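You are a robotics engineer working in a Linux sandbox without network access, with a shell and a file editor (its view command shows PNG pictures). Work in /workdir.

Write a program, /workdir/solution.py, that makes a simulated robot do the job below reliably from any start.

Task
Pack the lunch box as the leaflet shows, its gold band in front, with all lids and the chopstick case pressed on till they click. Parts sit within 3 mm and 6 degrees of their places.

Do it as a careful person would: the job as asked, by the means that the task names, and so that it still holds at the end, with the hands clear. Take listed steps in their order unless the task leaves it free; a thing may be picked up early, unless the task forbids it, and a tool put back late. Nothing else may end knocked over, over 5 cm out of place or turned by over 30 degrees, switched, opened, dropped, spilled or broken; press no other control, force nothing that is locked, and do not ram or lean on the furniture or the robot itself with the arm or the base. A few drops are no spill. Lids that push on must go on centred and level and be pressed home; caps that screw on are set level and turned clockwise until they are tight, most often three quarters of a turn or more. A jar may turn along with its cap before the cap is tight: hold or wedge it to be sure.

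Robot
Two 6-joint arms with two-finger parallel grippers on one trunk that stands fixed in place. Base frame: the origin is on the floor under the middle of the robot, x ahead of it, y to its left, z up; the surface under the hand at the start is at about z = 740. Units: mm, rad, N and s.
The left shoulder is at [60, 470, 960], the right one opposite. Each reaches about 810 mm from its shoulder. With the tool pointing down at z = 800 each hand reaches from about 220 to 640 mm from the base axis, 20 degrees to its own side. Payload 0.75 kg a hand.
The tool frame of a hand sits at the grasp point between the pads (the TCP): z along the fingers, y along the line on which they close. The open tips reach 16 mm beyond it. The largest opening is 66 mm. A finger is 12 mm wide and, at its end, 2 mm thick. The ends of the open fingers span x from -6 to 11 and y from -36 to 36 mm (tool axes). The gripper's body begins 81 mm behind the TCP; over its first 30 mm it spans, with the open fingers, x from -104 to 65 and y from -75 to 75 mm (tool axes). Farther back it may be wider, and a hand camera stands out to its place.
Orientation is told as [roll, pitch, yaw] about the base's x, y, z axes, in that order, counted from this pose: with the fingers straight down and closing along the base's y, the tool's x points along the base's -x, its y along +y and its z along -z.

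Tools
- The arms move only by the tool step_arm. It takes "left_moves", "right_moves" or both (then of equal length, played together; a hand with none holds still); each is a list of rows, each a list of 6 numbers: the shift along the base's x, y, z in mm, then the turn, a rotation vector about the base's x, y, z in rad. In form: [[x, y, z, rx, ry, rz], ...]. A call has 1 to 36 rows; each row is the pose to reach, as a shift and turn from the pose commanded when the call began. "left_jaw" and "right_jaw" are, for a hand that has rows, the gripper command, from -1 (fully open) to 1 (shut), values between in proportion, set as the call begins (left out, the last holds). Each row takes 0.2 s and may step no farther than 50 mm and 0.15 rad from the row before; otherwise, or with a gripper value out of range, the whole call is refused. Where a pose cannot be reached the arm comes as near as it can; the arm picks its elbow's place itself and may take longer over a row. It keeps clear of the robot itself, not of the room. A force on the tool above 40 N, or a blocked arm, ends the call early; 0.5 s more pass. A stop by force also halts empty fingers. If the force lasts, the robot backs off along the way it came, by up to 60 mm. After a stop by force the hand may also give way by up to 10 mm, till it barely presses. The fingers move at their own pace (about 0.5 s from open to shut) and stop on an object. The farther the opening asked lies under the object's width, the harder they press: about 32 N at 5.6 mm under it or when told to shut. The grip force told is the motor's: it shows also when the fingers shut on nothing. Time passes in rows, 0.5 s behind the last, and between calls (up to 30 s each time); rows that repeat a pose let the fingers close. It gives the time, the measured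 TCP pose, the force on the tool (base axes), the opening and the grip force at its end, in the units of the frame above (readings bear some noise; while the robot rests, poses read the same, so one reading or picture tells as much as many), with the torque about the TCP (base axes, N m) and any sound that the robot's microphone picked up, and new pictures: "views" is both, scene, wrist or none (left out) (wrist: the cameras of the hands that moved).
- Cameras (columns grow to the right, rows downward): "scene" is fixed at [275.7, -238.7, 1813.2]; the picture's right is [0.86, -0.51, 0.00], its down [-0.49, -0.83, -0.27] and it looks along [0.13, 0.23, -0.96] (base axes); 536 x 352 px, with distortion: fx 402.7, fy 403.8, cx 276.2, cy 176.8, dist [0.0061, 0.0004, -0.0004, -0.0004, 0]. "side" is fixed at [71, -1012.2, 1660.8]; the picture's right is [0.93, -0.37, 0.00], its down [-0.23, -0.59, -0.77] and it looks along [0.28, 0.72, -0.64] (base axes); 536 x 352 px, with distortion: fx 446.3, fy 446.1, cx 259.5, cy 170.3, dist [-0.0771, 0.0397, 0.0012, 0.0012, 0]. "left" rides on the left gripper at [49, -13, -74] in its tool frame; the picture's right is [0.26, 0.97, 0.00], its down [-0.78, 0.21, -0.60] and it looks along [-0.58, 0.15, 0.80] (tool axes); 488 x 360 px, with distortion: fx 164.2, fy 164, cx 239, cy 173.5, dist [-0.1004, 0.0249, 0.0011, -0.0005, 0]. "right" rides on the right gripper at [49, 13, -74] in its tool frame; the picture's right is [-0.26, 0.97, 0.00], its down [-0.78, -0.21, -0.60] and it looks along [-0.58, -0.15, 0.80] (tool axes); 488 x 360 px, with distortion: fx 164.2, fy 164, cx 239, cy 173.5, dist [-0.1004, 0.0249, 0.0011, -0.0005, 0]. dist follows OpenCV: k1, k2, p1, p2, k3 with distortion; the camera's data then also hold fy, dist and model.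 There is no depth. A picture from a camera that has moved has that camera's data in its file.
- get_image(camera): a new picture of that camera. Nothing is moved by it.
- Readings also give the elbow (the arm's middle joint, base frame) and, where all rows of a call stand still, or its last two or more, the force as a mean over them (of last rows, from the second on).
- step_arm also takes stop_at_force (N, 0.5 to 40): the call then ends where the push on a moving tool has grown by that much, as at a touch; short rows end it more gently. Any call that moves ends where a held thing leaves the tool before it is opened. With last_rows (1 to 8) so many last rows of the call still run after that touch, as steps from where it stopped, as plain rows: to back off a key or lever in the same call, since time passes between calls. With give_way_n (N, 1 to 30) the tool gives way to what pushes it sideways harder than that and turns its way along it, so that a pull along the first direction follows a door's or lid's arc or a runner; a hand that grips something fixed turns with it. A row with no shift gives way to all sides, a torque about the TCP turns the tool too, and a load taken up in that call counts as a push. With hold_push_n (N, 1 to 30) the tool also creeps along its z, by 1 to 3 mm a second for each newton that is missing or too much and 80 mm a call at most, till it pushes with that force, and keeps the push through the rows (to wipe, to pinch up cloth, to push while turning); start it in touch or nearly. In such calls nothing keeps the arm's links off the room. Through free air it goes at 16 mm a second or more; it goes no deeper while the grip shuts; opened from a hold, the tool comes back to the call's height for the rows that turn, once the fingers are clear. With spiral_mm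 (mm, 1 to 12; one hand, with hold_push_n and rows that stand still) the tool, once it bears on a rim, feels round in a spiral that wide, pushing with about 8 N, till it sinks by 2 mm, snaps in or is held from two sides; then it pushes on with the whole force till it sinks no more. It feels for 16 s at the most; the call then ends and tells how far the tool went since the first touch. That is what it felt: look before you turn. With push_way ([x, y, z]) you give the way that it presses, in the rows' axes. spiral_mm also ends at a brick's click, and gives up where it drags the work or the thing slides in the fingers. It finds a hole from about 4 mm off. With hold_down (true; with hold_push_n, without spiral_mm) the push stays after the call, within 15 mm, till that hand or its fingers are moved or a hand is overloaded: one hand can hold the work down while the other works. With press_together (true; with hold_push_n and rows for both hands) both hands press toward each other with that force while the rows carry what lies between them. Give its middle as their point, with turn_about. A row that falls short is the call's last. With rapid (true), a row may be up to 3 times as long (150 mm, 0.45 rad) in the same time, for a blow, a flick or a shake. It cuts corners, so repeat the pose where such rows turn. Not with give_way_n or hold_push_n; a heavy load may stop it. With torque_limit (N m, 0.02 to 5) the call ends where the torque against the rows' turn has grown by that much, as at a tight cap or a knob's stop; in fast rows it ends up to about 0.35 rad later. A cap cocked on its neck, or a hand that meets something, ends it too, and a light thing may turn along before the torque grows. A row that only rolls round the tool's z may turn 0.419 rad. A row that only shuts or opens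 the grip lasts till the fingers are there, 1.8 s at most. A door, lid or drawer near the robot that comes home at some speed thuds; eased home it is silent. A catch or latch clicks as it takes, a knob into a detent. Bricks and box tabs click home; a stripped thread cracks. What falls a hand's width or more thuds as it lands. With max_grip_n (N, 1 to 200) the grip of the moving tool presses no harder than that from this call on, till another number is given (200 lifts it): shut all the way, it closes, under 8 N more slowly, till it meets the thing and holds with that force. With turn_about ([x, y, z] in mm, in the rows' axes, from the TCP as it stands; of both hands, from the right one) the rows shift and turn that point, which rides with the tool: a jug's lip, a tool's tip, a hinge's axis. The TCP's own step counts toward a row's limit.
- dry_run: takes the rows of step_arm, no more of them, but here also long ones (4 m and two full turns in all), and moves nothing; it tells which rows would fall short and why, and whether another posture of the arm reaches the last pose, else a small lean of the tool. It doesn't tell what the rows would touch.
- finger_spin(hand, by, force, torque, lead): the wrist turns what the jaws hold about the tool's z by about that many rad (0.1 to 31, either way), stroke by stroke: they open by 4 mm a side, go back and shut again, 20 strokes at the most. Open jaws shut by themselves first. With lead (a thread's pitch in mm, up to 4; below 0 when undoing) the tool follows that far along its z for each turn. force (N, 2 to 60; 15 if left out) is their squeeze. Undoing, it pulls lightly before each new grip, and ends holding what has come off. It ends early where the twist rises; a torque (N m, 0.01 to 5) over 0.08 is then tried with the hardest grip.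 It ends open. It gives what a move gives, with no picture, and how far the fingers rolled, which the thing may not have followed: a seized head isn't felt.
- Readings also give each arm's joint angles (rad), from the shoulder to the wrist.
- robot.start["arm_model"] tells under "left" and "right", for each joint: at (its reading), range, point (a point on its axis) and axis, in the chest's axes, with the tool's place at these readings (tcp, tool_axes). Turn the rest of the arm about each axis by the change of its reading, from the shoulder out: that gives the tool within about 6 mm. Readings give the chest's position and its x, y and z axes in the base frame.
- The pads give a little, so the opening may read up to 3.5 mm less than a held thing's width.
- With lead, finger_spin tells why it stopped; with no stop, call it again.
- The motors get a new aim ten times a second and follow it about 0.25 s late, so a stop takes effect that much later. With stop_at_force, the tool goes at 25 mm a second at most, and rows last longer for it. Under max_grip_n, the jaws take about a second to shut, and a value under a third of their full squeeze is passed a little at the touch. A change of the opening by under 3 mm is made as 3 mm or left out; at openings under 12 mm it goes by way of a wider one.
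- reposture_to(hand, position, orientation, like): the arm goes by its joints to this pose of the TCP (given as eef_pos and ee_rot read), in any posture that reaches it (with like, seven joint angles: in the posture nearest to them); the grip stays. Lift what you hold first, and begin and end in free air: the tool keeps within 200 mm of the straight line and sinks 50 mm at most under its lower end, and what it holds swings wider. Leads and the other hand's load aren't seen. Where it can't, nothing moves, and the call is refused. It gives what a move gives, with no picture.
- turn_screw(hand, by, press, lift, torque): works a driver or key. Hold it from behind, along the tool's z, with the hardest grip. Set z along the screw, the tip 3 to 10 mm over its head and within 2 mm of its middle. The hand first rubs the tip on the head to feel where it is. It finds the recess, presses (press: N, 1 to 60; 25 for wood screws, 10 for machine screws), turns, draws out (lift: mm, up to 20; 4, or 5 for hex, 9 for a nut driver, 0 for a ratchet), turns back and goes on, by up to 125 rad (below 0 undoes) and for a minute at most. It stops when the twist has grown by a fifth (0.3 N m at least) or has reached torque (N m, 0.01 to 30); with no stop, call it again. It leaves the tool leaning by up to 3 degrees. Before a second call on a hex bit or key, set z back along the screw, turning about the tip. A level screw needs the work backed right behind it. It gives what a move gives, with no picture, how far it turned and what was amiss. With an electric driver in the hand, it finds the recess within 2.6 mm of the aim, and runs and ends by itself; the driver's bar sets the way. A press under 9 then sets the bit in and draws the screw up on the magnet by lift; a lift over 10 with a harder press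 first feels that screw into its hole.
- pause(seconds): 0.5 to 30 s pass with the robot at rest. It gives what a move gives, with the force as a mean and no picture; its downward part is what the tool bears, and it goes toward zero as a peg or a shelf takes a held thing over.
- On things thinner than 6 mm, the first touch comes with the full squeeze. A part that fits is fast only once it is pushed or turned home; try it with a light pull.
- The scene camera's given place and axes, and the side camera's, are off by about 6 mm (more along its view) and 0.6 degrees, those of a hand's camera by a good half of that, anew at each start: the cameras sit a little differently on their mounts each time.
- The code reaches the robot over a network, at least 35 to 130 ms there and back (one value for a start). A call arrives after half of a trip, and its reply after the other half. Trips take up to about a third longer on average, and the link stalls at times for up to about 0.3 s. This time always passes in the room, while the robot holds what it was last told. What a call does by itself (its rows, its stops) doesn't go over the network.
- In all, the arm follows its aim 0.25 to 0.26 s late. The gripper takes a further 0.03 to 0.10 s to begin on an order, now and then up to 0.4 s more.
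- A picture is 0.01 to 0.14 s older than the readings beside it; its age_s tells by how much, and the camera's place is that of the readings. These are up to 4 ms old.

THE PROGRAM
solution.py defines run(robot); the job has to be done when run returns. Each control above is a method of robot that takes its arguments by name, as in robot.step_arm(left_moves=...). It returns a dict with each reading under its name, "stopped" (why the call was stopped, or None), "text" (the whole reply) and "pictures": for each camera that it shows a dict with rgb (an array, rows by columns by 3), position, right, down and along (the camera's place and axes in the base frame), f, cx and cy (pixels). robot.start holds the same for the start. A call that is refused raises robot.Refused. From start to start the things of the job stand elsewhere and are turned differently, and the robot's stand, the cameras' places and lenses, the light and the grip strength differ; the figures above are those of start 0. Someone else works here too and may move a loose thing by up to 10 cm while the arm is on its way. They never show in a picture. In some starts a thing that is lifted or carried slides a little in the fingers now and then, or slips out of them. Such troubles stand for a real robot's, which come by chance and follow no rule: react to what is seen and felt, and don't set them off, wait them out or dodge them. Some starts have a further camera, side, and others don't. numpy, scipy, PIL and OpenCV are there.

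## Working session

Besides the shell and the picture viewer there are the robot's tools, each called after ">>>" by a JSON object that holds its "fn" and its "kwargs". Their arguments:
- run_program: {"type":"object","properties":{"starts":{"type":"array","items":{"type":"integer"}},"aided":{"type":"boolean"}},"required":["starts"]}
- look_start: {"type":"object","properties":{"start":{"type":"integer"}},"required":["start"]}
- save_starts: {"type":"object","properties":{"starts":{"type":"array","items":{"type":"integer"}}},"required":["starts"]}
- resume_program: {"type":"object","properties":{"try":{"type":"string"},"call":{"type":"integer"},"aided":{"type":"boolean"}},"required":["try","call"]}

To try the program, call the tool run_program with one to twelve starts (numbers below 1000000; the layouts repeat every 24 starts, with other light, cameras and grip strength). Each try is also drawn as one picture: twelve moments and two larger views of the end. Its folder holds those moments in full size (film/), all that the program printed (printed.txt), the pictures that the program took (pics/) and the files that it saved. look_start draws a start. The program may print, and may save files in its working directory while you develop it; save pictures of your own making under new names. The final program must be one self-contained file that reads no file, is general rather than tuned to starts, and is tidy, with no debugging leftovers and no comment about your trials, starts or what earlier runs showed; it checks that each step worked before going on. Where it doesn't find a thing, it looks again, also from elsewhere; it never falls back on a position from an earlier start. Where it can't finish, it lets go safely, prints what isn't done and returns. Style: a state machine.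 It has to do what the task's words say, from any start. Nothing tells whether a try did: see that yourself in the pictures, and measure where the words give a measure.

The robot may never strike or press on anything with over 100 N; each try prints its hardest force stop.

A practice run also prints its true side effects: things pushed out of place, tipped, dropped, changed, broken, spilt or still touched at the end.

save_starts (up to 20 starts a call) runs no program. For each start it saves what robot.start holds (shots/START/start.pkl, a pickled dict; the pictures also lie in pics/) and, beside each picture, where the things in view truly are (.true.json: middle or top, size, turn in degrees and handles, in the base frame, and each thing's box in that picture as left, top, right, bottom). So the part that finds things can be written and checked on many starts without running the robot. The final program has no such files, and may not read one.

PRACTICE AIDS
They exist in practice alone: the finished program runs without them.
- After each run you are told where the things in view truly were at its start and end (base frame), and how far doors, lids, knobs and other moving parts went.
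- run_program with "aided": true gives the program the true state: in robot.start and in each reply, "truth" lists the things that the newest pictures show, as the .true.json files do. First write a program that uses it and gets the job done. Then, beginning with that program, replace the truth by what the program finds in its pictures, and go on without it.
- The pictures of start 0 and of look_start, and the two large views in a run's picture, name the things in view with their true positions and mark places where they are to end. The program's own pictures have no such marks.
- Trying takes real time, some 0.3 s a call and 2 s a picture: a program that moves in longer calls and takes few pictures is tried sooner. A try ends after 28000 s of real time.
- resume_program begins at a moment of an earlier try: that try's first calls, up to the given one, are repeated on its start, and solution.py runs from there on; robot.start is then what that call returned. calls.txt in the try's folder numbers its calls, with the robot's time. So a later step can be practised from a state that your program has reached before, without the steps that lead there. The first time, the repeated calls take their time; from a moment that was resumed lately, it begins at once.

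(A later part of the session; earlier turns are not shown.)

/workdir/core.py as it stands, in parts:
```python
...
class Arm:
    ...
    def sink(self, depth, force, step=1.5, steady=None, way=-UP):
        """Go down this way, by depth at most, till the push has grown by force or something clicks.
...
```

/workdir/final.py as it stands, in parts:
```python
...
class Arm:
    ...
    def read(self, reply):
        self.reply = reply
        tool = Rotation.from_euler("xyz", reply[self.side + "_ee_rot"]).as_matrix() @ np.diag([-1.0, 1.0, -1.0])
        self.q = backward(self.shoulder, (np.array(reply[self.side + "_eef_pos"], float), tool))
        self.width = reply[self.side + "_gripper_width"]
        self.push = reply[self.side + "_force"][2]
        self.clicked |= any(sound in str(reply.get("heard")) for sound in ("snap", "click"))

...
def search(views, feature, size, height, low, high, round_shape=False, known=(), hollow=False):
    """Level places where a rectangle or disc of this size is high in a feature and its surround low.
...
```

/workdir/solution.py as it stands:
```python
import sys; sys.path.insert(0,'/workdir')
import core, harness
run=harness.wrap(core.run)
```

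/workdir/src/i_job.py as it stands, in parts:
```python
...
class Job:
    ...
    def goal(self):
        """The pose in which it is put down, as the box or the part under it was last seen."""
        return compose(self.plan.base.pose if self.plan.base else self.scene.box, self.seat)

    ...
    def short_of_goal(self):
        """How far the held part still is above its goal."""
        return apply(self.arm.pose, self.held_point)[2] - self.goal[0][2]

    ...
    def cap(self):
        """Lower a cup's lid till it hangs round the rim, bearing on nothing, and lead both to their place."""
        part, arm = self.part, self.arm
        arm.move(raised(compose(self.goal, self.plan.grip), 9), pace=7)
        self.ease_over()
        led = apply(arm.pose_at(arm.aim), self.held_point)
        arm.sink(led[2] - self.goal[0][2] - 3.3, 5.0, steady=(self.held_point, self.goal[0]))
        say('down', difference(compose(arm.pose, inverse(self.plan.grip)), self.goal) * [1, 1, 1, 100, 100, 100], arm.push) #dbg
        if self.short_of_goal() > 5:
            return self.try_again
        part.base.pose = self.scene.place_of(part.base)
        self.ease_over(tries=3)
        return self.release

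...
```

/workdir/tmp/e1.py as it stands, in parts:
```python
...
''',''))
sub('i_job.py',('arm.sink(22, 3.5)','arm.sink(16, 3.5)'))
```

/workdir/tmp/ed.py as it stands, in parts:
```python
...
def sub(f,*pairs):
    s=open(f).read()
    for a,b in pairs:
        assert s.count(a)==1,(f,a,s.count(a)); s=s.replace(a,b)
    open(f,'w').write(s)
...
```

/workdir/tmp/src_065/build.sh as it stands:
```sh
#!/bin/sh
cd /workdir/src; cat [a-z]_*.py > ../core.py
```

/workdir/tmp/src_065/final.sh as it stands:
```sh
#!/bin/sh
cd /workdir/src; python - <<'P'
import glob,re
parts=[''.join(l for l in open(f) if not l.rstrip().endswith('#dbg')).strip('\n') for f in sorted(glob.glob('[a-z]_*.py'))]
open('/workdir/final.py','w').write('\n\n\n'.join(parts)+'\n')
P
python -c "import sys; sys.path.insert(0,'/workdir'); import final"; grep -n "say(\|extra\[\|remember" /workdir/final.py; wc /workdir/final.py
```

```bash
cd /workdir/tmp; python - <<'P'
from ed import *
sub('i_job.py',
 ("arm.sink(led[2] - self.goal[0][2] - 3.3, 5.0, steady=","arm.sink(led[2] - self.goal[0][2] - 4.1, 5.0, step=1.0, steady="),
 ("""        if self.short_of_goal() > 5:
            return self.try_again
        part.base.pose""","""        if self.short_of_goal() > 5.3:
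            return self.try_again
        part.base.pose"""))
P
cd /workdir; sh src/build.sh; sh src/final.sh; grep -v '#dbg$' src/a_base.py; grep -v '#dbg$' src/f_scene.py
```

```text
  2749  16818 136411 /workdir/final.py
"""Pack the lunch box as its leaflet shows.

The hand cameras first calibrate both arms against the box rim and the fingertips.  A state machine then
brings the box within reach of both arms and works through the leaflet, measuring each part just before it
is taken and again after it is put down.  Units are mm, rad and N; a pose is a pair (position, rotation).
"""
import contextlib
import itertools
from dataclasses import dataclass, replace
from operator import attrgetter, itemgetter

import cv2
import numpy as np
from scipy.ndimage import map_coordinates
from scipy.optimize import least_squares
from scipy.spatial.distance import cdist
from scipy.spatial.transform import Rotation

TABLE = 740.0
UP = np.array([0.0, 0.0, 1.0])
FIRST, EFFORT = itemgetter(0), attrgetter("effort")         # keys to rank options by


class Failed(Exception):
    """A step could not be done; the message tells what is left undone."""


class Stopped(Exception):
    """A move was cut short: the hand met something, or lost what it held."""


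# ---------------------------------------------------------------- geometry

def turn(vector):
    """Rotation matrix of a rotation vector."""
    return cv2.Rodrigues(np.array(vector, float))[0]


def turn_of(matrix):
    """Rotation vector of a rotation matrix."""
    return Rotation.from_matrix(matrix).as_rotvec()


def rot_z(angle):
    c, s = np.cos(angle), np.sin(angle)
    return np.array([[c, -s, 0.0], [s, c, 0.0], [0.0, 0.0, 1.0]])


def rot_y(angle):
    c, s = np.cos(angle), np.sin(angle)
    return np.array([[c, 0.0, s], [0.0, 1.0, 0.0], [-s, 0.0, c]])


def wrap(angle, period=2 * np.pi):
    return (angle + period / 2) % period - period / 2


def length(vector):
    return float(np.linalg.norm(vector))


def distance(a, b):
    """How far two poses lie apart, seen from above."""
    return length((a[0] - b[0])[:2])


def flat_pose(x, y, z, yaw=0.0):
    return np.array([x, y, z], float), rot_z(yaw)


def yaw_of(pose):
    return float(np.arctan2(pose[1][1, 0], pose[1][0, 0]))


def swivel(a, b):
    """How far two poses are turned against each other, seen from above."""
    return abs(wrap(yaw_of(a) - yaw_of(b)))


def compose(a, b):
    return a[0] + a[1] @ b[0], a[1] @ b[1]


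def inverse(a):
    return -a[1].T @ a[0], a[1].T


def apply(pose, points):
    return pose[0] + np.asarray(points, float) @ pose[1].T


def nudged(pose, step):
    """The pose shifted by step[:3] and turned about its own origin by step[3:], in the outer axes."""
    return pose[0] + step[:3], turn(step[3:]) @ pose[1]


def difference(a, b):
    """The step that nudges pose b into pose a."""
    return np.r_[a[0] - b[0], turn_of(a[1] @ b[1].T)]


def raised(pose, height):
    return pose[0] + height * UP, pose[1]


def backed(tool, way):
    """A tool pose drawn back along the fingers."""
    return tool[0] - way * tool[1][:, 2], tool[1]


def hand_turn(yaw, lean=0.0):
    """Fingers down with the camera's side toward yaw; lean tips the hand over toward the camera's side."""
    return rot_z(yaw) @ rot_y(lean) @ np.diag([1.0, -1.0, -1.0])


# ---------------------------------------------------------------- what stands where

TRAY, HOLDER = (215.0, 165.0, 11.0), (226.0, 85.0, 14.0)
RIBS, CLIP = (13.0, 13.0, 44.0), (70.0, 28.0, 35.0)
LID_TOP = 11.0


def beyond(points, pose, size, is_round=False):
    """How far points lie outside the footprint of a block or cylinder."""
    local = abs((points - pose[0]) @ pose[1])[..., :2]
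    return np.linalg.norm(local, axis=-1) - size[0] / 2 if is_round else (local - np.array(size[:2]) / 2).max(-1)


def footprint(pose, size):
    return apply(pose, polyline(*rectangle(size), spacing=8.0, trim=0.0)[:, 0])


def rectangle(size, height=0.0):
    """The edges of a level rectangle, and their ways out."""
    corners = np.array([[1, 1, 0], [-1, 1, 0], [-1, -1, 0], [1, -1, 0]]) * [size[0] / 2, size[1] / 2, 0] + height * UP
    return list(zip(corners, np.roll(corners, -1, 0))), [[0, 1, 0], [-1, 0, 0], [0, -1, 0], [1, 0, 0]]


def sides(pose, size, thickness):
    """(pose, size, round) of the four walls of an open block."""
    walls = []
    for axis, side in itertools.product((0, 1), (1, -1)):
        wall, middle = np.array(size), np.zeros(3)
        wall[axis], middle[axis] = thickness, side * (size[axis] - thickness) / 2
        walls.append((compose(pose, flat_pose(*middle)), wall, False))
    return walls


def banded(box, views):
    """The box's pose, turned end for end if need be so that the gold band is on its -y wall."""
    points = np.array([[x, -BOX[1] / 2, z] for x in range(-40, 41, 10) for z in range(14, 45, 5)], float)

    def gold(pose):
        facing = [view for view in views if apply(inverse(pose), view.camera[0])[1] < -BOX[1] / 2 - 60]
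        values = [sample(yellowness(view), view.project(apply(pose, points))).mean() for view in facing
                  if view.shows(view.project(apply(pose, points))).mean() > 0.7]
        return np.median(values) if values else 0.03
    return max(box, compose(box, flat_pose(0, 0, 0, np.pi)), key=gold)


def table_edge(views):
    """The x of the table's front edge before the robot."""
    points = grid_points((150.0, -300.0), (420.0, 200.0), 3.0, TABLE)
    values, shown = mosaic(views, lambda view: ramp(view.colours()[2], 0.4, 0.75), points)
    profile = np.array([np.percentile(row[seen], 65) if seen.sum() > 10 else 0.0 for row, seen in zip(values, shown)])
    return points[(profile[4:] - profile[:-4]).argmax() + 2, 0, 0]


class Scene:
    """The box, the parts and the things that they lie on."""

    def __init__(self, box, views):
        self.box = banded(box, views)
        self.edge = table_edge(views)
        self.parts = leaflet()
        self.lid = self.of(BOX_LID)[0]
        self.tray = self.holder = None

    def of(self, *kinds):
        return [part for part in self.parts if part.kind in kinds]

    def place_of(self, part):
        """Where a part is to go: on its base as that stands, or with its base once they are joined."""
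        if part.base is None:
            return compose(self.box, part.place)
        joined = part.clicked and part.kind is CUP_LID
        return compose(self.place_of(part.base) if joined else part.base.pose, part.place)

    def put(self, part, pose):
        """Note a part's new pose; what it is clicked onto comes along."""
        if part.clicked and part is self.lid:
            self.move_box(aligned(compose(pose, inverse(part.place)), self.box))
        part.pose = pose
        if part.clicked and part.kind is CUP_LID:
            part.base.pose = compose(pose, inverse(part.place))

    def is_in_box(self, part):
        return part.kind not in (BOX_LID, CASE) and beyond(part.pose[0], self.box, BOX) < 0

    def twins(self, part, pose):
        """The parts of the same small kind that stand near this pose, and could blur a part's outline there."""
        return [other for other in self.of(part.kind) if other is not part and other.pose is not None
                and distance(other.pose, pose) < 120]

    def move_box(self, box):
        for part in self.parts:
            if part.pose is not None and part.pose[0][2] > TABLE + 2 and beyond(part.pose[0], self.box, BOX) < 0:
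                part.pose = compose(box, compose(inverse(self.box), part.pose))
        self.box = box

    def slide_tray(self, way):
        """Note that the tray and its foods have gone this far along it, toward the end with the croquettes."""
        shift = -way * self.tray[1][:, 0]
        self.tray = self.tray[0] + shift, self.tray[1]
        for part in self.of(CROQUETTE, CHICKEN, RICE):
            part.pose = part.pose[0] + shift, part.pose[1]

    def ground(self, part, point):
        """The height at which a part rests here."""
        kind, lid = part.kind, self.lid.pose
        if part.clicked and part is self.lid:
            return lid[0][2]
        if kind.snaps and (part.base is None or part.base.packed):
            seat = compose(part.base.pose if part.base else self.box, part.place)[0]
            if length((point - seat)[:2]) < 14:
                return seat[2] + kind.proud * (not part.clicked)
        if kind is not BOX_LID and lid is not None and beyond(point, lid, BOX_LID.size) < 0:
            return lid[0][2] + LID_TOP
        if beyond(point, self.box, BOX) < 0:
            return TABLE + (WALL if kind.round or kind.slots else BOX[2])
        if self.tray is None:
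            return TABLE + 4.0 * (kind.slots or kind.edible)
        return TABLE + 4.0 * (beyond(point, self.tray, TRAY) < 0 or beyond(point, self.holder, HOLDER) < 0)

    def locate(self, part, views, low=WORK_LOW, high=WORK_HIGH):
        """Where the views most clearly show a part of this one's kind that is none of the others, if anywhere."""
        kind, best = part.kind, (0.0, None)
        others = [other for other in self.parts if other is not part and other.pose is not None
                  and other.kind is not BOX_LID and other is not part.base
                  and not (other.packed and kind in (BOX_LID, CASE))]
        known = [(other.pose[0], kind.patch[0] / 2 + 2) for other in others if other.kind is kind]
        height = kind.patch[2] + (TABLE + 4 if part.pose is None else self.ground(part, part.pose[0]))
        found = search(views, kind.colour, kind.patch[:2], height, low, high, kind.round, known)
        if kind is RICE:
            fillings = search(views, is_filling, FILLING, height, low, high, True, known)
            found += [(0.6 * contrast, pose) for contrast, pose in fillings]
        if kind.edible and part.pose:       # glare on the tray may drown a food's colour where it still lies
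            found.append((0.35, part.pose))
        for contrast, pose in found:
            pose = np.r_[pose[0][:2], self.ground(part, pose[0])], pose[1]
            if contrast < 0.35 or contrast + 0.9 < best[0] or kind is BOX_LID and pose[0][0] < self.edge + 30:
                continue
            if any(beyond(pose[0], other.pose, other.kind.size, other.kind.round) < 8 for other in others):
                continue
            corners = apply(pose, kind.corners)
            nearest = sorted((view for view in views if view.shows(view.project(corners)).mean() > 0.6),
                             key=lambda view: length((view.camera[0] - pose[0]) * [1, 1, 0.5]))[:7]
            fits = [fit_part(kind, [view], pose, (8.0, 0.3, 1e-3, 0.1), (10, 6, 4, 2.5), self.twins(part, pose))
                    for view in nearest]
            clear = [upright(kind, fit.pose, pose[0][2]) for fit in fits
                     if fit.support > (0.52 if kind is CUP else 0.65) and fit.count >= 15]
            worth = contrast + np.mean(sorted(fit.support for fit in fits)[-3:]) if len(clear) > len(fits) / 4 else 0.0
            if worth > best[0]:
                best = worth, nudged(pose, np.median([difference(fit, pose) for fit in clear], 0))
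        return best[1]

    def find_all(self, views):
        """Find the parts not yet found; tells whether all now are."""
        for part in self.parts:
            if part.pose is None:
                part.pose = self.locate(part, views)
        if any(part.pose is None for part in self.parts):
            return False
        self.place_supports()
        return True

    def place_supports(self):
        """The tray and the holder, from what stands in them.  The foods lie square to their tray."""
        long, short = (part.pose for part in self.of(LONG_DIVIDER, SHORT_DIVIDER))
        self.holder = flat_pose(*(long[0] + short[0])[:2] / 2, TABLE, yaw_of(long))
        foods = self.of(CROQUETTE, CHICKEN, RICE)
        centres = np.array([part.pose[0] for part in foods])
        along = centres[4:].mean(0) - centres[:2].mean(0)
        self.tray = flat_pose(*centres.mean(0)[:2], TABLE, np.arctan2(along[1], along[0]))
        for part in foods:
            part.pose = part.pose[0], self.tray[1]

    def solids(self, without=(), walls=True):
        """(pose, size, round) of all that a hand could run into."""
        solids = [(self.tray, TRAY[:2] + (4.0,), False), (self.holder, HOLDER, False)] + sides(self.tray, TRAY, 3.0)
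        if walls:
            solids += sides(self.box, BOX, WALL)
            solids += [(pose, RIBS, False) for pose, _, _ in sides(self.box, BOX - 4, WALL)]
        for part in self.parts:
            if part is self.lid and part not in without:
                solids += [(part.pose, BOX_LID.size[:2] + (LID_TOP,), False), (part.pose, CLIP, False)]
            elif part not in without:
                solids.append((part.pose, part.kind.size, part.kind.round))
        return solids

    def top(self, without=()):
        return max(pose[0][2] + size[2] for pose, size, _ in self.solids(without))


def clearance(points, solids):
    """The least distance from these points to the table and to the solids that stand on it."""
    least = points[:, 2].min() - TABLE
    for pose, size, is_round in solids:
        low = points[points[:, 2] < pose[0][2] + size[2] + least]
        if len(low):
            least = min(least, np.maximum(beyond(low, pose, size, is_round), low[:, 2] - pose[0][2] - size[2]).min())
    return least
```

```bash
cd /workdir; python - <<'P'
import ast,re
s=open('final.py').read(); t=ast.parse(s)
print('max line',max(map(len,s.splitlines())),'lines',len(s.splitlines()))
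names=[n.id for n in ast.walk(t) if isinstance(n,ast.Name) and isinstance(n.ctx,ast.Load)]+[n.attr for n in ast.walk(t) if isinstance(n,ast.Attribute) and isinstance(n.ctx,ast.Load)]
used=set(names)
for n in ast.walk(t):
    if isinstance(n,(ast.FunctionDef,ast.ClassDef)) and n.name not in used and not n.name.startswith('__'): print('unused def',n.name)
    if isinstance(n,(ast.Import,ast.ImportFrom)):
        for a in n.names:
            if (a.asname or a.name) not in used: print('unused import',a.name)
    if isinstance(n,ast.Attribute) and isinstance(n.ctx,ast.Store) and n.attr not in used: print('unused attr',n.attr)
for n in t.body:
    if isinstance(n,ast.Assign):
        for x in ast.walk(n):
            if isinstance(x,ast.Name) and isinstance(x.ctx,ast.Store) and x.id not in used: print('unused const',x.id)
for f in ast.walk(t):
    if isinstance(f,ast.FunctionDef):
        st={x.id for x in ast.walk(f) if isinstance(x,ast.Name) and isinstance(x.ctx,ast.Store)}|{a.arg for a in f.args.args}
        ld={x.id for x in ast.walk(f) if isinstance(x,ast.Name) and isinstance(x.ctx,ast.Load)}
        u=st-ld-{'_','self'}
        if u: print('unused local',f.name,u)
import builtins
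defined={x.id for x in ast.walk(t) if isinstance(x,ast.Name) and isinstance(x.ctx,ast.Store)}|{x.name for x in ast.walk(t) if isinstance(x,(ast.FunctionDef,ast.ClassDef))}|{x.arg for x in ast.walk(t) if isinstance(x,ast.arg)}|{(a.asname or a.name) for n in ast.walk(t) if isinstance(n,(ast.Import,ast.ImportFrom)) for a in n.names}|set(dir(builtins))|{x.name for x in ast.walk(t) if isinstance(x,ast.ExceptHandler)}
print('undefined',{x.id for x in ast.walk(t) if isinstance(x,ast.Name)}-defined)
print([l for l in s.splitlines() if re.search(r'open\(|pickle|truth|trial|earlier run|start \d|imwrite|print\(',l)])
P
```

```text
max line 120 lines 2749
undefined set()
['        def misses(trial):', '            return np.concatenate([((view.project(apply(trial, points)) - targets) * normals).sum(1)', '    trials = []', '        trials.append((match.max() + 0.1 * (abs(yaw) < 0.3), np.r_[rot_z(yaw)[:2, :2] @ spot, 20 * yaw, 0, 0]))', '    step = max(trials, key=lambda trial: trial[0])[1]', 'def footprint(pose, size):', '    edge = footprint(box, BOX)', '    return min(np.r_[beyond(edge, pose, size), beyond(footprint(pose, size), box, BOX)].min() for pose, size in fixed)', '        back = footprint(scene.box, BOX)[:, 0].max() + 4', '        room = min(min(box_room(scene, box), 14 + back - footprint(box, BOX)[:, 0].max())', '    return view.shows(view.project(footprint(raised(box, BOX[2]), BOX + 30))).mean() > 0.72', '                print(f"Giving up: {failure}.")', '                print(f"Not done: the {part.kind.name} {part.flaw or \'is not packed\'}.")']
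```

```bash
cd /workdir; cp final.py solution.py; cp final.py tmp/final_067.py; cp -r src tmp/src_067; md5sum solution.py
```

```text
79a23112f269f59f1344e8bf6d27a76b  solution.py
```

>>> {"fn": "run_program", "kwargs": {"starts": [400,401,402,403,404,405,406,407,408,409,410,411]}}

```text
start 400: the program ran to its end; ended at 1840 s after 1164 calls; force stops 0; side effects: none; picture: runs/067_start400/film.png
truly, at the start (base frame, mm): lunch box middle [430.0, -136.0, 767.0], turned -93.0 degrees; long divider middle [530.0, 158.0, 767.0], turned -81.0 degrees; short divider middle [482.0, 151.0, 767.0], turned -81.0 degrees; small croquette middle [267.0, 224.0, 757.0], turned -86.0 degrees; small croquette middle [347.0, 230.0, 757.0], turned -86.0 degrees; chicken bite middle [273.0, 155.0, 760.0], turned -86.0 degrees; chicken bite middle [352.0, 161.0, 760.0], turned -86.0 degrees; rice roll slice middle [277.0, 89.0, 755.0], turned -86.0 degrees; rice roll slice middle [357.0, 94.0, 755.0], turned -86.0 degrees; kimchi cup middle [595.0, -75.0, 754.0], turned 36.0 degrees; kimchi cup middle [278.0, -391.0, 754.0], turned -142.0 degrees; cup lid middle [272.0, -161.0, 745.0], turned -99.0 degrees; cup lid middle [253.0, -266.0, 745.0], turned -109.0 degrees; lunch box lid middle [487.0, -415.0, 757.0], turned -100.0 degrees; chopstick case middle [341.0, -423.0, 749.0], turned -88.0 degrees; steel food tray middle [312.0, 159.0, 745.0], turned -86.0 degrees
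truly, at the end (base frame, mm): lunch box middle [295.0, -91.0, 767.0], turned -89.0 degrees; long divider middle [294.0, -90.0, 767.0], turned -89.0 degrees; short divider middle [294.0, -90.0, 767.0], turned 0.0 degrees; small croquette middle [335.0, -10.0, 757.0], turned -90.0 degrees; small croquette middle [336.0, -62.0, 757.0], turned -89.0 degrees; chicken bite middle [337.0, -121.0, 760.0], turned -92.0 degrees; chicken bite middle [338.0, -172.0, 760.0], turned -91.0 degrees; rice roll slice middle [251.0, -9.0, 755.0], turned -90.0 degrees; rice roll slice middle [252.0, -60.0, 755.0], turned -90.0 degrees; kimchi cup middle [253.0, -120.0, 758.0], turned 97.0 degrees; kimchi cup middle [252.0, -174.0, 758.0], turned -65.0 degrees; cup lid middle [252.0, -174.0, 771.0], turned -10.0 degrees; cup lid middle [253.0, -120.0, 771.0], turned -17.0 degrees; lunch box lid middle [295.0, -91.0, 804.0], turned -89.0 degrees; chopstick case middle [295.0, -91.0, 824.0], turned -89.0 degrees; pizza box lid flap middle [408.0, -580.0, 741.0], turned to 0.0 degrees (shut 90.0, open 0.0)
truly, parts that move: pizza box lid flap turns from 90 (shut) to 0 (open) degrees: 0 at the start, 0 to 0 on the way, 0 at the end

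start 401: the program ran to its end; ended at 1810 s after 1114 calls; force stops 0; side effects: none; picture: runs/067_start401/film.png
truly, at the start (base frame, mm): lunch box middle [524.0, -34.0, 767.0], turned -25.0 degrees; long divider middle [642.0, 242.0, 767.0], turned -104.0 degrees; short divider middle [595.0, 253.0, 767.0], turned -104.0 degrees; small croquette middle [336.0, 312.0, 757.0], turned -81.0 degrees; small croquette middle [415.0, 324.0, 757.0], turned -81.0 degrees; chicken bite middle [347.0, 244.0, 760.0], turned -81.0 degrees; chicken bite middle [426.0, 256.0, 760.0], turned -81.0 degrees; rice roll slice middle [357.0, 178.0, 755.0], turned -81.0 degrees; rice roll slice middle [436.0, 190.0, 755.0], turned -81.0 degrees; kimchi cup middle [342.0, -12.0, 754.0], turned -157.0 degrees; kimchi cup middle [339.0, 65.0, 754.0], turned 178.0 degrees; cup lid middle [333.0, -89.0, 745.0], turned -75.0 degrees; cup lid middle [314.0, -212.0, 745.0], turned -57.0 degrees; lunch box lid middle [541.0, -333.0, 757.0], turned -104.0 degrees; chopstick case middle [380.0, -347.0, 749.0], turned -89.0 degrees; steel food tray middle [386.0, 251.0, 745.0], turned -81.0 degrees
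truly, at the end (base frame, mm): lunch box middle [331.0, -3.0, 767.0], turned -88.0 degrees; long divider middle [331.0, -4.0, 767.0], turned -88.0 degrees; short divider middle [331.0, -3.0, 767.0], turned 2.0 degrees; small croquette middle [373.0, 27.0, 757.0], turned -90.0 degrees; small croquette middle [370.0, 79.0, 757.0], turned -89.0 degrees; chicken bite middle [375.0, -83.0, 760.0], turned -89.0 degrees; chicken bite middle [374.0, -33.0, 760.0], turned -89.0 degrees; rice roll slice middle [286.0, 77.0, 755.0], turned -89.0 degrees; rice roll slice middle [288.0, 26.0, 755.0], turned -89.0 degrees; kimchi cup middle [289.0, -35.0, 758.0], turned -127.0 degrees; kimchi cup middle [291.0, -86.0, 758.0], turned -153.0 degrees; cup lid middle [289.0, -35.0, 771.0], turned -1.0 degrees; cup lid middle [291.0, -86.0, 771.0], turned 18.0 degrees; lunch box lid middle [331.0, -3.0, 804.0], turned -88.0 degrees; chopstick case middle [331.0, -3.0, 824.0], turned -88.0 degrees; steel food tray middle [386.0, 251.0, 745.0], turned -81.0 degrees
truly, parts that move: pizza box left lid wing turns from 90 (shut) to 0 (open) degrees: 0 at the start, 0 to 0 on the way, 0 at the end; pizza box lid flap turns from 90 (shut) to 0 (open) degrees: 0 at the start, 0 to 0 on the way, 0 at the end

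start 402: the program ran to its end; ended at 2015 s after 1223 calls; force stops 0; side effects: none; picture: runs/067_start402/film.png
truly, at the start (base frame, mm): lunch box middle [531.0, -136.0, 767.0], turned -93.0 degrees; long divider middle [667.0, 128.0, 767.0], turned -89.0 degrees; short divider middle [619.0, 127.0, 767.0], turned -89.0 degrees; small croquette middle [413.0, 194.0, 757.0], turned -88.0 degrees; small croquette middle [493.0, 196.0, 757.0], turned -88.0 degrees; chicken bite middle [416.0, 125.0, 760.0], turned -88.0 degrees; chicken bite middle [496.0, 127.0, 760.0], turned -88.0 degrees; rice roll slice middle [417.0, 58.0, 755.0], turned -88.0 degrees; rice roll slice middle [497.0, 60.0, 755.0], turned -88.0 degrees; kimchi cup middle [358.0, -94.0, 754.0], turned 179.0 degrees; kimchi cup middle [348.0, -404.0, 754.0], turned 154.0 degrees; cup lid middle [382.0, -191.0, 745.0], turned 109.0 degrees; cup lid middle [349.0, -292.0, 745.0], turned -91.0 degrees; lunch box lid middle [572.0, -400.0, 757.0], turned -82.0 degrees; chopstick case middle [410.0, -411.0, 749.0], turned -95.0 degrees; steel food tray middle [455.0, 127.0, 745.0], turned -88.0 degrees
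truly, at the end (base frame, mm): lunch box middle [376.0, -113.0, 767.0], turned -102.0 degrees; long divider middle [375.0, -113.0, 767.0], turned -102.0 degrees; short divider middle [375.0, -113.0, 767.0], turned -12.0 degrees; small croquette middle [434.0, -41.0, 757.0], turned -103.0 degrees; small croquette middle [422.0, -93.0, 757.0], turned -102.0 degrees; chicken bite middle [412.0, -152.0, 760.0], turned -102.0 degrees; chicken bite middle [400.0, -202.0, 760.0], turned -102.0 degrees; rice roll slice middle [342.0, -75.0, 755.0], turned -102.0 degrees; rice roll slice middle [353.0, -23.0, 755.0], turned -102.0 degrees; kimchi cup middle [328.0, -134.0, 758.0], turned -150.0 degrees; kimchi cup middle [317.0, -185.0, 758.0], turned -132.0 degrees; cup lid middle [328.0, -134.0, 771.0], turned 137.0 degrees; cup lid middle [317.0, -185.0, 771.0], turned -31.0 degrees; lunch box lid middle [376.0, -113.0, 804.0], turned -102.0 degrees; chopstick case middle [376.0, -113.0, 824.0], turned -102.0 degrees; pizza box lid flap middle [508.0, -580.0, 741.0], turned to 0.0 degrees (shut 90.0, open 0.0)
truly, parts that move: pizza box lid flap turns from 90 (shut) to 0 (open) degrees: 0 at the start, 0 to 0 on the way, 0 at the end

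start 403: the program ran to its end; ended at 2634 s after 1543 calls; force stops 0; side effects: none; picture: runs/067_start403/film.png
truly, at the start (base frame, mm): lunch box middle [561.0, -90.0, 767.0], turned -97.0 degrees; long divider middle [650.0, 206.0, 767.0], turned -91.0 degrees; short divider middle [602.0, 207.0, 767.0], turned -91.0 degrees; small croquette middle [419.0, 282.0, 757.0], turned -95.0 degrees; small croquette middle [498.0, 275.0, 757.0], turned -95.0 degrees; chicken bite middle [413.0, 214.0, 760.0], turned -95.0 degrees; chicken bite middle [493.0, 206.0, 760.0], turned -95.0 degrees; rice roll slice middle [407.0, 147.0, 755.0], turned -95.0 degrees; rice roll slice middle [487.0, 140.0, 755.0], turned -95.0 degrees; kimchi cup middle [399.0, -25.0, 754.0], turned 51.0 degrees; kimchi cup middle [327.0, 19.0, 754.0], turned 75.0 degrees; cup lid middle [371.0, -119.0, 745.0], turned -133.0 degrees; cup lid middle [417.0, -226.0, 745.0], turned -96.0 degrees; lunch box lid middle [556.0, -368.0, 757.0], turned -89.0 degrees; chopstick case middle [418.0, -373.0, 749.0], turned -101.0 degrees; steel food tray middle [453.0, 211.0, 745.0], turned -95.0 degrees
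truly, at the end (base frame, mm): lunch box middle [373.0, -22.0, 767.0], turned -92.0 degrees; long divider middle [372.0, -22.0, 767.0], turned -92.0 degrees; short divider middle [373.0, -22.0, 767.0], turned -2.0 degrees; small croquette middle [415.0, 8.0, 757.0], turned -93.0 degrees; small croquette middle [418.0, 58.0, 757.0], turned -93.0 degrees; chicken bite middle [413.0, -105.0, 760.0], turned -92.0 degrees; chicken bite middle [414.0, -54.0, 760.0], turned -88.0 degrees; rice roll slice middle [333.0, 10.0, 755.0], turned -93.0 degrees; rice roll slice middle [335.0, 61.0, 755.0], turned -92.0 degrees; kimchi cup middle [330.0, -52.0, 758.0], turned -176.0 degrees; kimchi cup middle [327.0, -102.0, 758.0], turned 105.0 degrees; cup lid middle [330.0, -52.0, 771.0], turned -146.0 degrees; cup lid middle [327.0, -102.0, 771.0], turned -52.0 degrees; lunch box lid middle [373.0, -22.0, 804.0], turned -92.0 degrees; chopstick case middle [373.0, -22.0, 824.0], turned -92.0 degrees; steel food tray middle [453.0, 211.0, 745.0], turned -95.0 degrees
truly, parts that move: pizza box left lid wing turns from 90 (shut) to 0 (open) degrees: 0 at the start, 0 to 0 on the way, 0 at the end; pizza box lid flap turns from 90 (shut) to 0 (open) degrees: 0 at the start, 0 to 0 on the way, 0 at the end

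start 404: the program ran to its end; ended at 1766 s after 1096 calls; force stops 0; side effects: none; picture: runs/067_start404/film.png
truly, at the start (base frame, mm): lunch box middle [453.0, -66.0, 767.0], turned -92.0 degrees; long divider middle [524.0, 198.0, 767.0], turned -88.0 degrees; short divider middle [476.0, 197.0, 767.0], turned -88.0 degrees; small croquette middle [299.0, 271.0, 757.0], turned -92.0 degrees; small croquette middle [379.0, 268.0, 757.0], turned -92.0 degrees; chicken bite middle [297.0, 202.0, 760.0], turned -92.0 degrees; chicken bite middle [377.0, 199.0, 760.0], turned -92.0 degrees; rice roll slice middle [295.0, 135.0, 755.0], turned -92.0 degrees; rice roll slice middle [375.0, 132.0, 755.0], turned -92.0 degrees; kimchi cup middle [280.0, 9.0, 754.0], turned 1.0 degrees; kimchi cup middle [311.0, -68.0, 754.0], turned -64.0 degrees; cup lid middle [285.0, -157.0, 745.0], turned -97.0 degrees; cup lid middle [316.0, -226.0, 745.0], turned 4.0 degrees; lunch box lid middle [478.0, -358.0, 757.0], turned -79.0 degrees; chopstick case middle [298.0, -377.0, 749.0], turned -113.0 degrees; steel food tray middle [337.0, 202.0, 745.0], turned -92.0 degrees
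truly, at the end (base frame, mm): lunch box middle [297.0, -34.0, 767.0], turned -90.0 degrees; long divider middle [298.0, -33.0, 767.0], turned -90.0 degrees; short divider middle [297.0, -34.0, 767.0], turned 0.0 degrees; small croquette middle [339.0, -5.0, 757.0], turned -90.0 degrees; small croquette middle [338.0, 47.0, 757.0], turned -90.0 degrees; chicken bite middle [340.0, -115.0, 760.0], turned -89.0 degrees; chicken bite middle [339.0, -64.0, 760.0], turned -90.0 degrees; rice roll slice middle [255.0, 49.0, 755.0], turned -90.0 degrees; rice roll slice middle [255.0, -4.0, 755.0], turned -91.0 degrees; kimchi cup middle [255.0, -114.0, 758.0], turned 76.0 degrees; kimchi cup middle [256.0, -65.0, 758.0], turned -5.0 degrees; cup lid middle [256.0, -65.0, 771.0], turned -8.0 degrees; cup lid middle [255.0, -114.0, 771.0], turned 79.0 degrees; lunch box lid middle [297.0, -34.0, 804.0], turned -90.0 degrees; chopstick case middle [297.0, -34.0, 824.0], turned -90.0 degrees; pizza box lid flap middle [408.0, -530.0, 741.0], turned to 0.0 degrees (shut 90.0, open 0.0)
truly, parts that move: pizza box lid flap turns from 90 (shut) to 0 (open) degrees: 0 at the start, 0 to 0 on the way, 0 at the end

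start 405: the program ran to its end; ended at 1974 s after 1247 calls; force stops 0; side effects: none; picture: runs/067_start405/film.png
truly, at the start (base frame, mm): lunch box middle [449.0, -144.0, 767.0], turned -89.0 degrees; long divider middle [516.0, 163.0, 767.0], turned -89.0 degrees; short divider middle [468.0, 162.0, 767.0], turned -89.0 degrees; small croquette middle [304.0, 217.0, 757.0], turned -97.0 degrees; small croquette middle [383.0, 208.0, 757.0], turned -97.0 degrees; chicken bite middle [296.0, 149.0, 760.0], turned -97.0 degrees; chicken bite middle [375.0, 139.0, 760.0], turned -97.0 degrees; rice roll slice middle [288.0, 82.0, 755.0], turned -97.0 degrees; rice roll slice middle [367.0, 72.0, 755.0], turned -97.0 degrees; kimchi cup middle [303.0, -68.0, 754.0], turned -126.0 degrees; kimchi cup middle [226.0, -110.0, 754.0], turned 29.0 degrees; cup lid middle [306.0, -162.0, 745.0], turned -55.0 degrees; cup lid middle [305.0, -273.0, 745.0], turned -173.0 degrees; lunch box lid middle [473.0, -398.0, 757.0], turned -90.0 degrees; chopstick case middle [313.0, -413.0, 749.0], turned -104.0 degrees; steel food tray middle [336.0, 145.0, 745.0], turned -97.0 degrees
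truly, at the end (base frame, mm): lunch box middle [302.0, -96.0, 767.0], turned -96.0 degrees; long divider middle [302.0, -95.0, 767.0], turned -96.0 degrees; short divider middle [302.0, -96.0, 767.0], turned -6.0 degrees; small croquette middle [347.0, -69.0, 757.0], turned -96.0 degrees; small croquette middle [353.0, -19.0, 757.0], turned -96.0 degrees; chicken bite middle [334.0, -181.0, 760.0], turned -100.0 degrees; chicken bite middle [340.0, -131.0, 760.0], turned -96.0 degrees; rice roll slice middle [268.0, -10.0, 755.0], turned -96.0 degrees; rice roll slice middle [262.0, -60.0, 755.0], turned -96.0 degrees; kimchi cup middle [257.0, -121.0, 758.0], turned -52.0 degrees; kimchi cup middle [251.0, -173.0, 758.0], turned 118.0 degrees; cup lid middle [257.0, -121.0, 771.0], turned 21.0 degrees; cup lid middle [251.0, -173.0, 771.0], turned -84.0 degrees; lunch box lid middle [302.0, -96.0, 804.0], turned -96.0 degrees; chopstick case middle [302.0, -96.0, 824.0], turned -96.0 degrees; pizza box lid flap middle [408.0, -580.0, 741.0], turned to 0.0 degrees (shut 90.0, open 0.0)
truly, parts that move: pizza box lid flap turns from 90 (shut) to 0 (open) degrees: 0 at the start, 0 to 0 on the way, 0 at the end

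start 406: the program ran to its end; ended at 2143 s after 1286 calls; force stops 0; side effects: none; picture: runs/067_start406/film.png
truly, at the start (base frame, mm): lunch box middle [562.0, -126.0, 767.0], turned -94.0 degrees; long divider middle [631.0, 140.0, 767.0], turned -80.0 degrees; short divider middle [583.0, 131.0, 767.0], turned -80.0 degrees; small croquette middle [377.0, 221.0, 757.0], turned -83.0 degrees; small croquette middle [456.0, 231.0, 757.0], turned -83.0 degrees; chicken bite middle [385.0, 153.0, 760.0], turned -83.0 degrees; chicken bite middle [465.0, 162.0, 760.0], turned -83.0 degrees; rice roll slice middle [393.0, 86.0, 755.0], turned -83.0 degrees; rice roll slice middle [473.0, 96.0, 755.0], turned -83.0 degrees; kimchi cup middle [352.0, -110.0, 754.0], turned 65.0 degrees; kimchi cup middle [418.0, -31.0, 754.0], turned 118.0 degrees; cup lid middle [423.0, -110.0, 745.0], turned -96.0 degrees; cup lid middle [362.0, -231.0, 745.0], turned -100.0 degrees; lunch box lid middle [571.0, -396.0, 757.0], turned -82.0 degrees; chopstick case middle [379.0, -426.0, 749.0], turned -71.0 degrees; steel food tray middle [425.0, 159.0, 745.0], turned -83.0 degrees
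truly, at the end (base frame, mm): lunch box middle [375.0, -88.0, 767.0], turned -96.0 degrees; long divider middle [375.0, -88.0, 767.0], turned -96.0 degrees; short divider middle [375.0, -88.0, 767.0], turned -6.0 degrees; small croquette middle [419.0, -62.0, 757.0], turned -96.0 degrees; small croquette middle [425.0, -11.0, 757.0], turned -95.0 degrees; chicken bite middle [414.0, -122.0, 760.0], turned -97.0 degrees; chicken bite middle [408.0, -174.0, 760.0], turned -96.0 degrees; rice roll slice middle [336.0, -54.0, 755.0], turned -96.0 degrees; rice roll slice middle [342.0, -3.0, 755.0], turned -96.0 degrees; kimchi cup middle [324.0, -163.0, 758.0], turned 110.0 degrees; kimchi cup middle [329.0, -114.0, 758.0], turned 164.0 degrees; cup lid middle [329.0, -114.0, 771.0], turned -84.0 degrees; cup lid middle [324.0, -163.0, 771.0], turned 8.0 degrees; lunch box lid middle [375.0, -88.0, 804.0], turned -96.0 degrees; chopstick case middle [375.0, -88.0, 824.0], turned 84.0 degrees; steel food tray middle [425.0, 159.0, 745.0], turned -83.0 degrees
truly, parts that move: pizza box lid flap turns from 90 (shut) to 0 (open) degrees: 0 at the start, 0 to 0 on the way, 0 at the end

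start 407: the program ran to its end; ended at 1833 s after 1126 calls; force stops 0; side effects: none; picture: runs/067_start407/film.png
truly, at the start (base frame, mm): lunch box middle [595.0, -36.0, 767.0], turned -5.0 degrees; long divider middle [642.0, 230.0, 767.0], turned -76.0 degrees; short divider middle [596.0, 219.0, 767.0], turned -76.0 degrees; small croquette middle [402.0, 294.0, 757.0], turned -96.0 degrees; small croquette middle [481.0, 286.0, 757.0], turned -96.0 degrees; chicken bite middle [395.0, 226.0, 760.0], turned -96.0 degrees; chicken bite middle [474.0, 217.0, 760.0], turned -96.0 degrees; rice roll slice middle [387.0, 159.0, 755.0], turned -96.0 degrees; rice roll slice middle [466.0, 150.0, 755.0], turned -96.0 degrees; kimchi cup middle [410.0, 57.0, 754.0], turned 1.0 degrees; kimchi cup middle [409.0, -15.0, 754.0], turned -69.0 degrees; cup lid middle [400.0, -83.0, 745.0], turned -87.0 degrees; cup lid middle [399.0, -163.0, 745.0], turned -109.0 degrees; lunch box lid middle [597.0, -309.0, 757.0], turned 180.0 degrees; chopstick case middle [415.0, -363.0, 749.0], turned -89.0 degrees; steel food tray middle [434.0, 222.0, 745.0], turned -96.0 degrees
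truly, at the end (base frame, mm): lunch box middle [376.0, -18.0, 767.0], turned -89.0 degrees; long divider middle [377.0, -18.0, 767.0], turned -89.0 degrees; short divider middle [377.0, -18.0, 767.0], turned 1.0 degrees; small croquette middle [418.0, 63.0, 757.0], turned -90.0 degrees; small croquette middle [418.0, 12.0, 757.0], turned -89.0 degrees; chicken bite middle [419.0, -49.0, 760.0], turned -89.0 degrees; chicken bite middle [420.0, -99.0, 760.0], turned -90.0 degrees; rice roll slice middle [333.0, 62.0, 755.0], turned -89.0 degrees; rice roll slice middle [334.0, 12.0, 755.0], turned -90.0 degrees; kimchi cup middle [336.0, -48.0, 758.0], turned 30.0 degrees; kimchi cup middle [334.0, -100.0, 758.0], turned -44.0 degrees; cup lid middle [336.0, -48.0, 771.0], turned -42.0 degrees; cup lid middle [334.0, -100.0, 771.0], turned -64.0 degrees; lunch box lid middle [376.0, -18.0, 804.0], turned -89.0 degrees; chopstick case middle [376.0, -18.0, 824.0], turned -89.0 degrees; pizza box left lid wing middle [412.0, -577.0, 741.0], turned to 0.0 degrees (shut 90.0, open 0.0)
truly, parts that move: pizza box left lid wing turns from 90 (shut) to 0 (open) degrees: 0 at the start, 0 to 0 on the way, 0 at the end; pizza box lid flap turns from 90 (shut) to 0 (open) degrees: 0 at the start, 0 to 0 on the way, 0 at the end

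start 408: the program ran to its end; ended at 2126 s after 1295 calls; force stops 0; side effects: none; picture: runs/067_start408/film.png
truly, at the start (base frame, mm): lunch box middle [584.0, -17.0, 767.0], turned -100.0 degrees; long divider middle [622.0, 242.0, 767.0], turned -97.0 degrees; short divider middle [575.0, 248.0, 767.0], turned -97.0 degrees; small croquette middle [383.0, 315.0, 757.0], turned -86.0 degrees; small croquette middle [463.0, 321.0, 757.0], turned -86.0 degrees; chicken bite middle [388.0, 247.0, 760.0], turned -86.0 degrees; chicken bite middle [468.0, 252.0, 760.0], turned -86.0 degrees; rice roll slice middle [393.0, 180.0, 755.0], turned -86.0 degrees; rice roll slice middle [472.0, 185.0, 755.0], turned -86.0 degrees; kimchi cup middle [367.0, 88.0, 754.0], turned -178.0 degrees; kimchi cup middle [402.0, 16.0, 754.0], turned 44.0 degrees; cup lid middle [421.0, -73.0, 745.0], turned -17.0 degrees; cup lid middle [346.0, -79.0, 745.0], turned -79.0 degrees; lunch box lid middle [601.0, -294.0, 757.0], turned -90.0 degrees; chopstick case middle [433.0, -329.0, 749.0], turned -97.0 degrees; steel food tray middle [428.0, 250.0, 745.0], turned -86.0 degrees
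truly, at the end (base frame, mm): lunch box middle [383.0, -3.0, 767.0], turned -93.0 degrees; long divider middle [383.0, -3.0, 767.0], turned -93.0 degrees; short divider middle [383.0, -3.0, 767.0], turned -3.0 degrees; small croquette middle [425.0, 25.0, 757.0], turned -93.0 degrees; small croquette middle [427.0, 76.0, 757.0], turned -93.0 degrees; chicken bite middle [422.0, -88.0, 760.0], turned -93.0 degrees; chicken bite middle [424.0, -35.0, 760.0], turned -92.0 degrees; rice roll slice middle [343.0, 29.0, 755.0], turned -93.0 degrees; rice roll slice middle [344.0, 81.0, 755.0], turned -93.0 degrees; kimchi cup middle [339.0, -32.0, 758.0], turned -176.0 degrees; kimchi cup middle [337.0, -85.0, 758.0], turned 74.0 degrees; cup lid middle [339.0, -32.0, 772.0], turned 44.0 degrees; cup lid middle [337.0, -85.0, 771.0], turned -34.0 degrees; lunch box lid middle [383.0, -3.0, 804.0], turned -92.0 degrees; chopstick case middle [383.0, -3.0, 824.0], turned -92.0 degrees; steel food tray middle [428.0, 250.0, 745.0], turned -86.0 degrees
truly, parts that move: pizza box left lid wing turns from 90 (shut) to 0 (open) degrees: 0 at the start, 0 to 0 on the way, 0 at the end; pizza box lid flap turns from 90 (shut) to 0 (open) degrees: 0 at the start, 0 to 0 on the way, 0 at the end

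start 409: the program ran to its end; ended at 2196 s after 1363 calls; force stops 0; side effects: none; picture: runs/067_start409/film.png
truly, at the start (base frame, mm): lunch box middle [557.0, -67.0, 767.0], turned -85.0 degrees; long divider middle [630.0, 204.0, 767.0], turned -88.0 degrees; short divider middle [582.0, 202.0, 767.0], turned -88.0 degrees; small croquette middle [405.0, 267.0, 757.0], turned -88.0 degrees; small croquette middle [485.0, 269.0, 757.0], turned -88.0 degrees; chicken bite middle [408.0, 198.0, 760.0], turned -88.0 degrees; chicken bite middle [488.0, 200.0, 760.0], turned -88.0 degrees; rice roll slice middle [410.0, 131.0, 755.0], turned -88.0 degrees; rice roll slice middle [490.0, 133.0, 755.0], turned -88.0 degrees; kimchi cup middle [402.0, 34.0, 754.0], turned 53.0 degrees; kimchi cup middle [392.0, -64.0, 754.0], turned 96.0 degrees; cup lid middle [349.0, -150.0, 745.0], turned -177.0 degrees; cup lid middle [405.0, -224.0, 745.0], turned -94.0 degrees; lunch box lid middle [631.0, -357.0, 757.0], turned -68.0 degrees; chopstick case middle [430.0, -382.0, 749.0], turned 71.0 degrees; steel food tray middle [448.0, 200.0, 745.0], turned -88.0 degrees
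truly, at the end (base frame, mm): lunch box middle [373.0, -43.0, 767.0], turned -91.0 degrees; long divider middle [373.0, -43.0, 767.0], turned -91.0 degrees; short divider middle [373.0, -44.0, 767.0], turned -1.0 degrees; small croquette middle [415.0, -15.0, 757.0], turned -91.0 degrees; small croquette middle [415.0, 38.0, 757.0], turned -90.0 degrees; chicken bite middle [415.0, -74.0, 760.0], turned -90.0 degrees; chicken bite middle [415.0, -126.0, 760.0], turned -91.0 degrees; rice roll slice middle [332.0, -13.0, 755.0], turned -92.0 degrees; rice roll slice middle [333.0, 40.0, 755.0], turned -91.0 degrees; kimchi cup middle [331.0, -73.0, 758.0], turned 65.0 degrees; kimchi cup middle [329.0, -125.0, 758.0], turned 133.0 degrees; cup lid middle [329.0, -125.0, 771.0], turned -137.0 degrees; cup lid middle [331.0, -73.0, 771.0], turned -73.0 degrees; lunch box lid middle [373.0, -43.0, 804.0], turned 89.0 degrees; chopstick case middle [373.0, -43.0, 824.0], turned 89.0 degrees; pizza box left lid wing middle [412.0, -627.0, 741.0], turned to 0.0 degrees (shut 90.0, open 0.0)
truly, parts that move: pizza box left lid wing turns from 90 (shut) to 0 (open) degrees: 0 at the start, 0 to 0 on the way, 0 at the end; pizza box lid flap turns from 90 (shut) to 0 (open) degrees: 0 at the start, 0 to 0 on the way, 0 at the end

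start 410: the program ran to its end; ended at 1673 s after 1040 calls; force stops 0; side effects: none; picture: runs/067_start410/film.png
truly, at the start (base frame, mm): lunch box middle [484.0, -141.0, 767.0], turned -84.0 degrees; long divider middle [604.0, 158.0, 767.0], turned -59.0 degrees; short divider middle [563.0, 134.0, 767.0], turned -59.0 degrees; small croquette middle [342.0, 232.0, 757.0], turned -98.0 degrees; small croquette middle [422.0, 220.0, 757.0], turned -98.0 degrees; chicken bite middle [333.0, 163.0, 760.0], turned -98.0 degrees; chicken bite middle [412.0, 151.0, 760.0], turned -98.0 degrees; rice roll slice middle [323.0, 97.0, 755.0], turned -98.0 degrees; rice roll slice middle [402.0, 85.0, 755.0], turned -98.0 degrees; kimchi cup middle [658.0, -227.0, 754.0], turned 131.0 degrees; kimchi cup middle [262.0, -293.0, 754.0], turned 54.0 degrees; cup lid middle [314.0, -133.0, 745.0], turned -92.0 degrees; cup lid middle [338.0, -242.0, 745.0], turned -86.0 degrees; lunch box lid middle [529.0, -423.0, 757.0], turned -98.0 degrees; chopstick case middle [342.0, -416.0, 749.0], turned -90.0 degrees; steel food tray middle [373.0, 158.0, 745.0], turned -98.0 degrees
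truly, at the end (base frame, mm): lunch box middle [329.0, -77.0, 767.0], turned -96.0 degrees; long divider middle [330.0, -76.0, 767.0], turned -96.0 degrees; short divider middle [329.0, -76.0, 767.0], turned -6.0 degrees; small croquette middle [374.0, -51.0, 757.0], turned -96.0 degrees; small croquette middle [379.0, -1.0, 757.0], turned -96.0 degrees; chicken bite middle [363.0, -162.0, 760.0], turned -96.0 degrees; chicken bite middle [368.0, -111.0, 760.0], turned -98.0 degrees; rice roll slice middle [296.0, 9.0, 755.0], turned -96.0 degrees; rice roll slice middle [290.0, -42.0, 755.0], turned -95.0 degrees; kimchi cup middle [283.0, -103.0, 758.0], turned -153.0 degrees; kimchi cup middle [279.0, -154.0, 758.0], turned 145.0 degrees; cup lid middle [283.0, -103.0, 771.0], turned -31.0 degrees; cup lid middle [279.0, -154.0, 771.0], turned -9.0 degrees; lunch box lid middle [329.0, -77.0, 804.0], turned -96.0 degrees; chopstick case middle [329.0, -77.0, 824.0], turned -96.0 degrees; steel food tray middle [373.0, 158.0, 745.0], turned -98.0 degrees
truly, parts that move: pizza box lid flap turns from 90 (shut) to 0 (open) degrees: 0 at the start, 0 to 0 on the way, 0 at the end

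start 411: the program ran to its end; ended at 1795 s after 1104 calls; force stops 0; side effects: none; picture: runs/067_start411/film.png
truly, at the start (base frame, mm): lunch box middle [487.0, 63.0, 767.0], turned -86.0 degrees; long divider middle [559.0, 327.0, 767.0], turned -87.0 degrees; short divider middle [511.0, 324.0, 767.0], turned -87.0 degrees; small croquette middle [285.0, 426.0, 757.0], turned -86.0 degrees; small croquette middle [365.0, 432.0, 757.0], turned -86.0 degrees; chicken bite middle [291.0, 357.0, 760.0], turned -86.0 degrees; chicken bite middle [371.0, 363.0, 760.0], turned -86.0 degrees; rice roll slice middle [296.0, 290.0, 755.0], turned -86.0 degrees; rice roll slice middle [376.0, 296.0, 755.0], turned -86.0 degrees; kimchi cup middle [227.0, 99.0, 754.0], turned -82.0 degrees; kimchi cup middle [337.0, 78.0, 754.0], turned -17.0 degrees; cup lid middle [310.0, -2.0, 745.0], turned 139.0 degrees; cup lid middle [288.0, -74.0, 745.0], turned -90.0 degrees; lunch box lid middle [505.0, -210.0, 757.0], turned -96.0 degrees; chopstick case middle [278.0, -210.0, 749.0], turned -105.0 degrees; steel food tray middle [331.0, 361.0, 745.0], turned -86.0 degrees
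truly, at the end (base frame, mm): lunch box middle [298.0, 27.0, 767.0], turned -91.0 degrees; long divider middle [299.0, 27.0, 767.0], turned -91.0 degrees; short divider middle [299.0, 27.0, 767.0], turned -1.0 degrees; small croquette middle [340.0, 55.0, 757.0], turned -91.0 degrees; small croquette middle [342.0, 109.0, 757.0], turned -91.0 degrees; chicken bite middle [341.0, -5.0, 760.0], turned -91.0 degrees; chicken bite middle [340.0, -56.0, 760.0], turned -90.0 degrees; rice roll slice middle [257.0, 57.0, 755.0], turned -91.0 degrees; rice roll slice middle [258.0, 108.0, 755.0], turned -91.0 degrees; kimchi cup middle [257.0, -3.0, 758.0], turned 39.0 degrees; kimchi cup middle [256.0, -55.0, 758.0], turned 11.0 degrees; cup lid middle [257.0, -3.0, 771.0], turned 154.0 degrees; cup lid middle [256.0, -55.0, 771.0], turned -15.0 degrees; lunch box lid middle [298.0, 27.0, 804.0], turned -91.0 degrees; chopstick case middle [298.0, 27.0, 824.0], turned -91.0 degrees; steel food tray middle [331.0, 361.0, 745.0], turned -86.0 degrees
truly, parts that move: pizza box left lid wing turns from 90 (shut) to 0 (open) degrees: 0 at the start, 0 to 0 on the way, 0 at the end; pizza box lid flap turns from 90 (shut) to 0 (open) degrees: 0 at the start, 0 to 0 on the way, 0 at the end
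```

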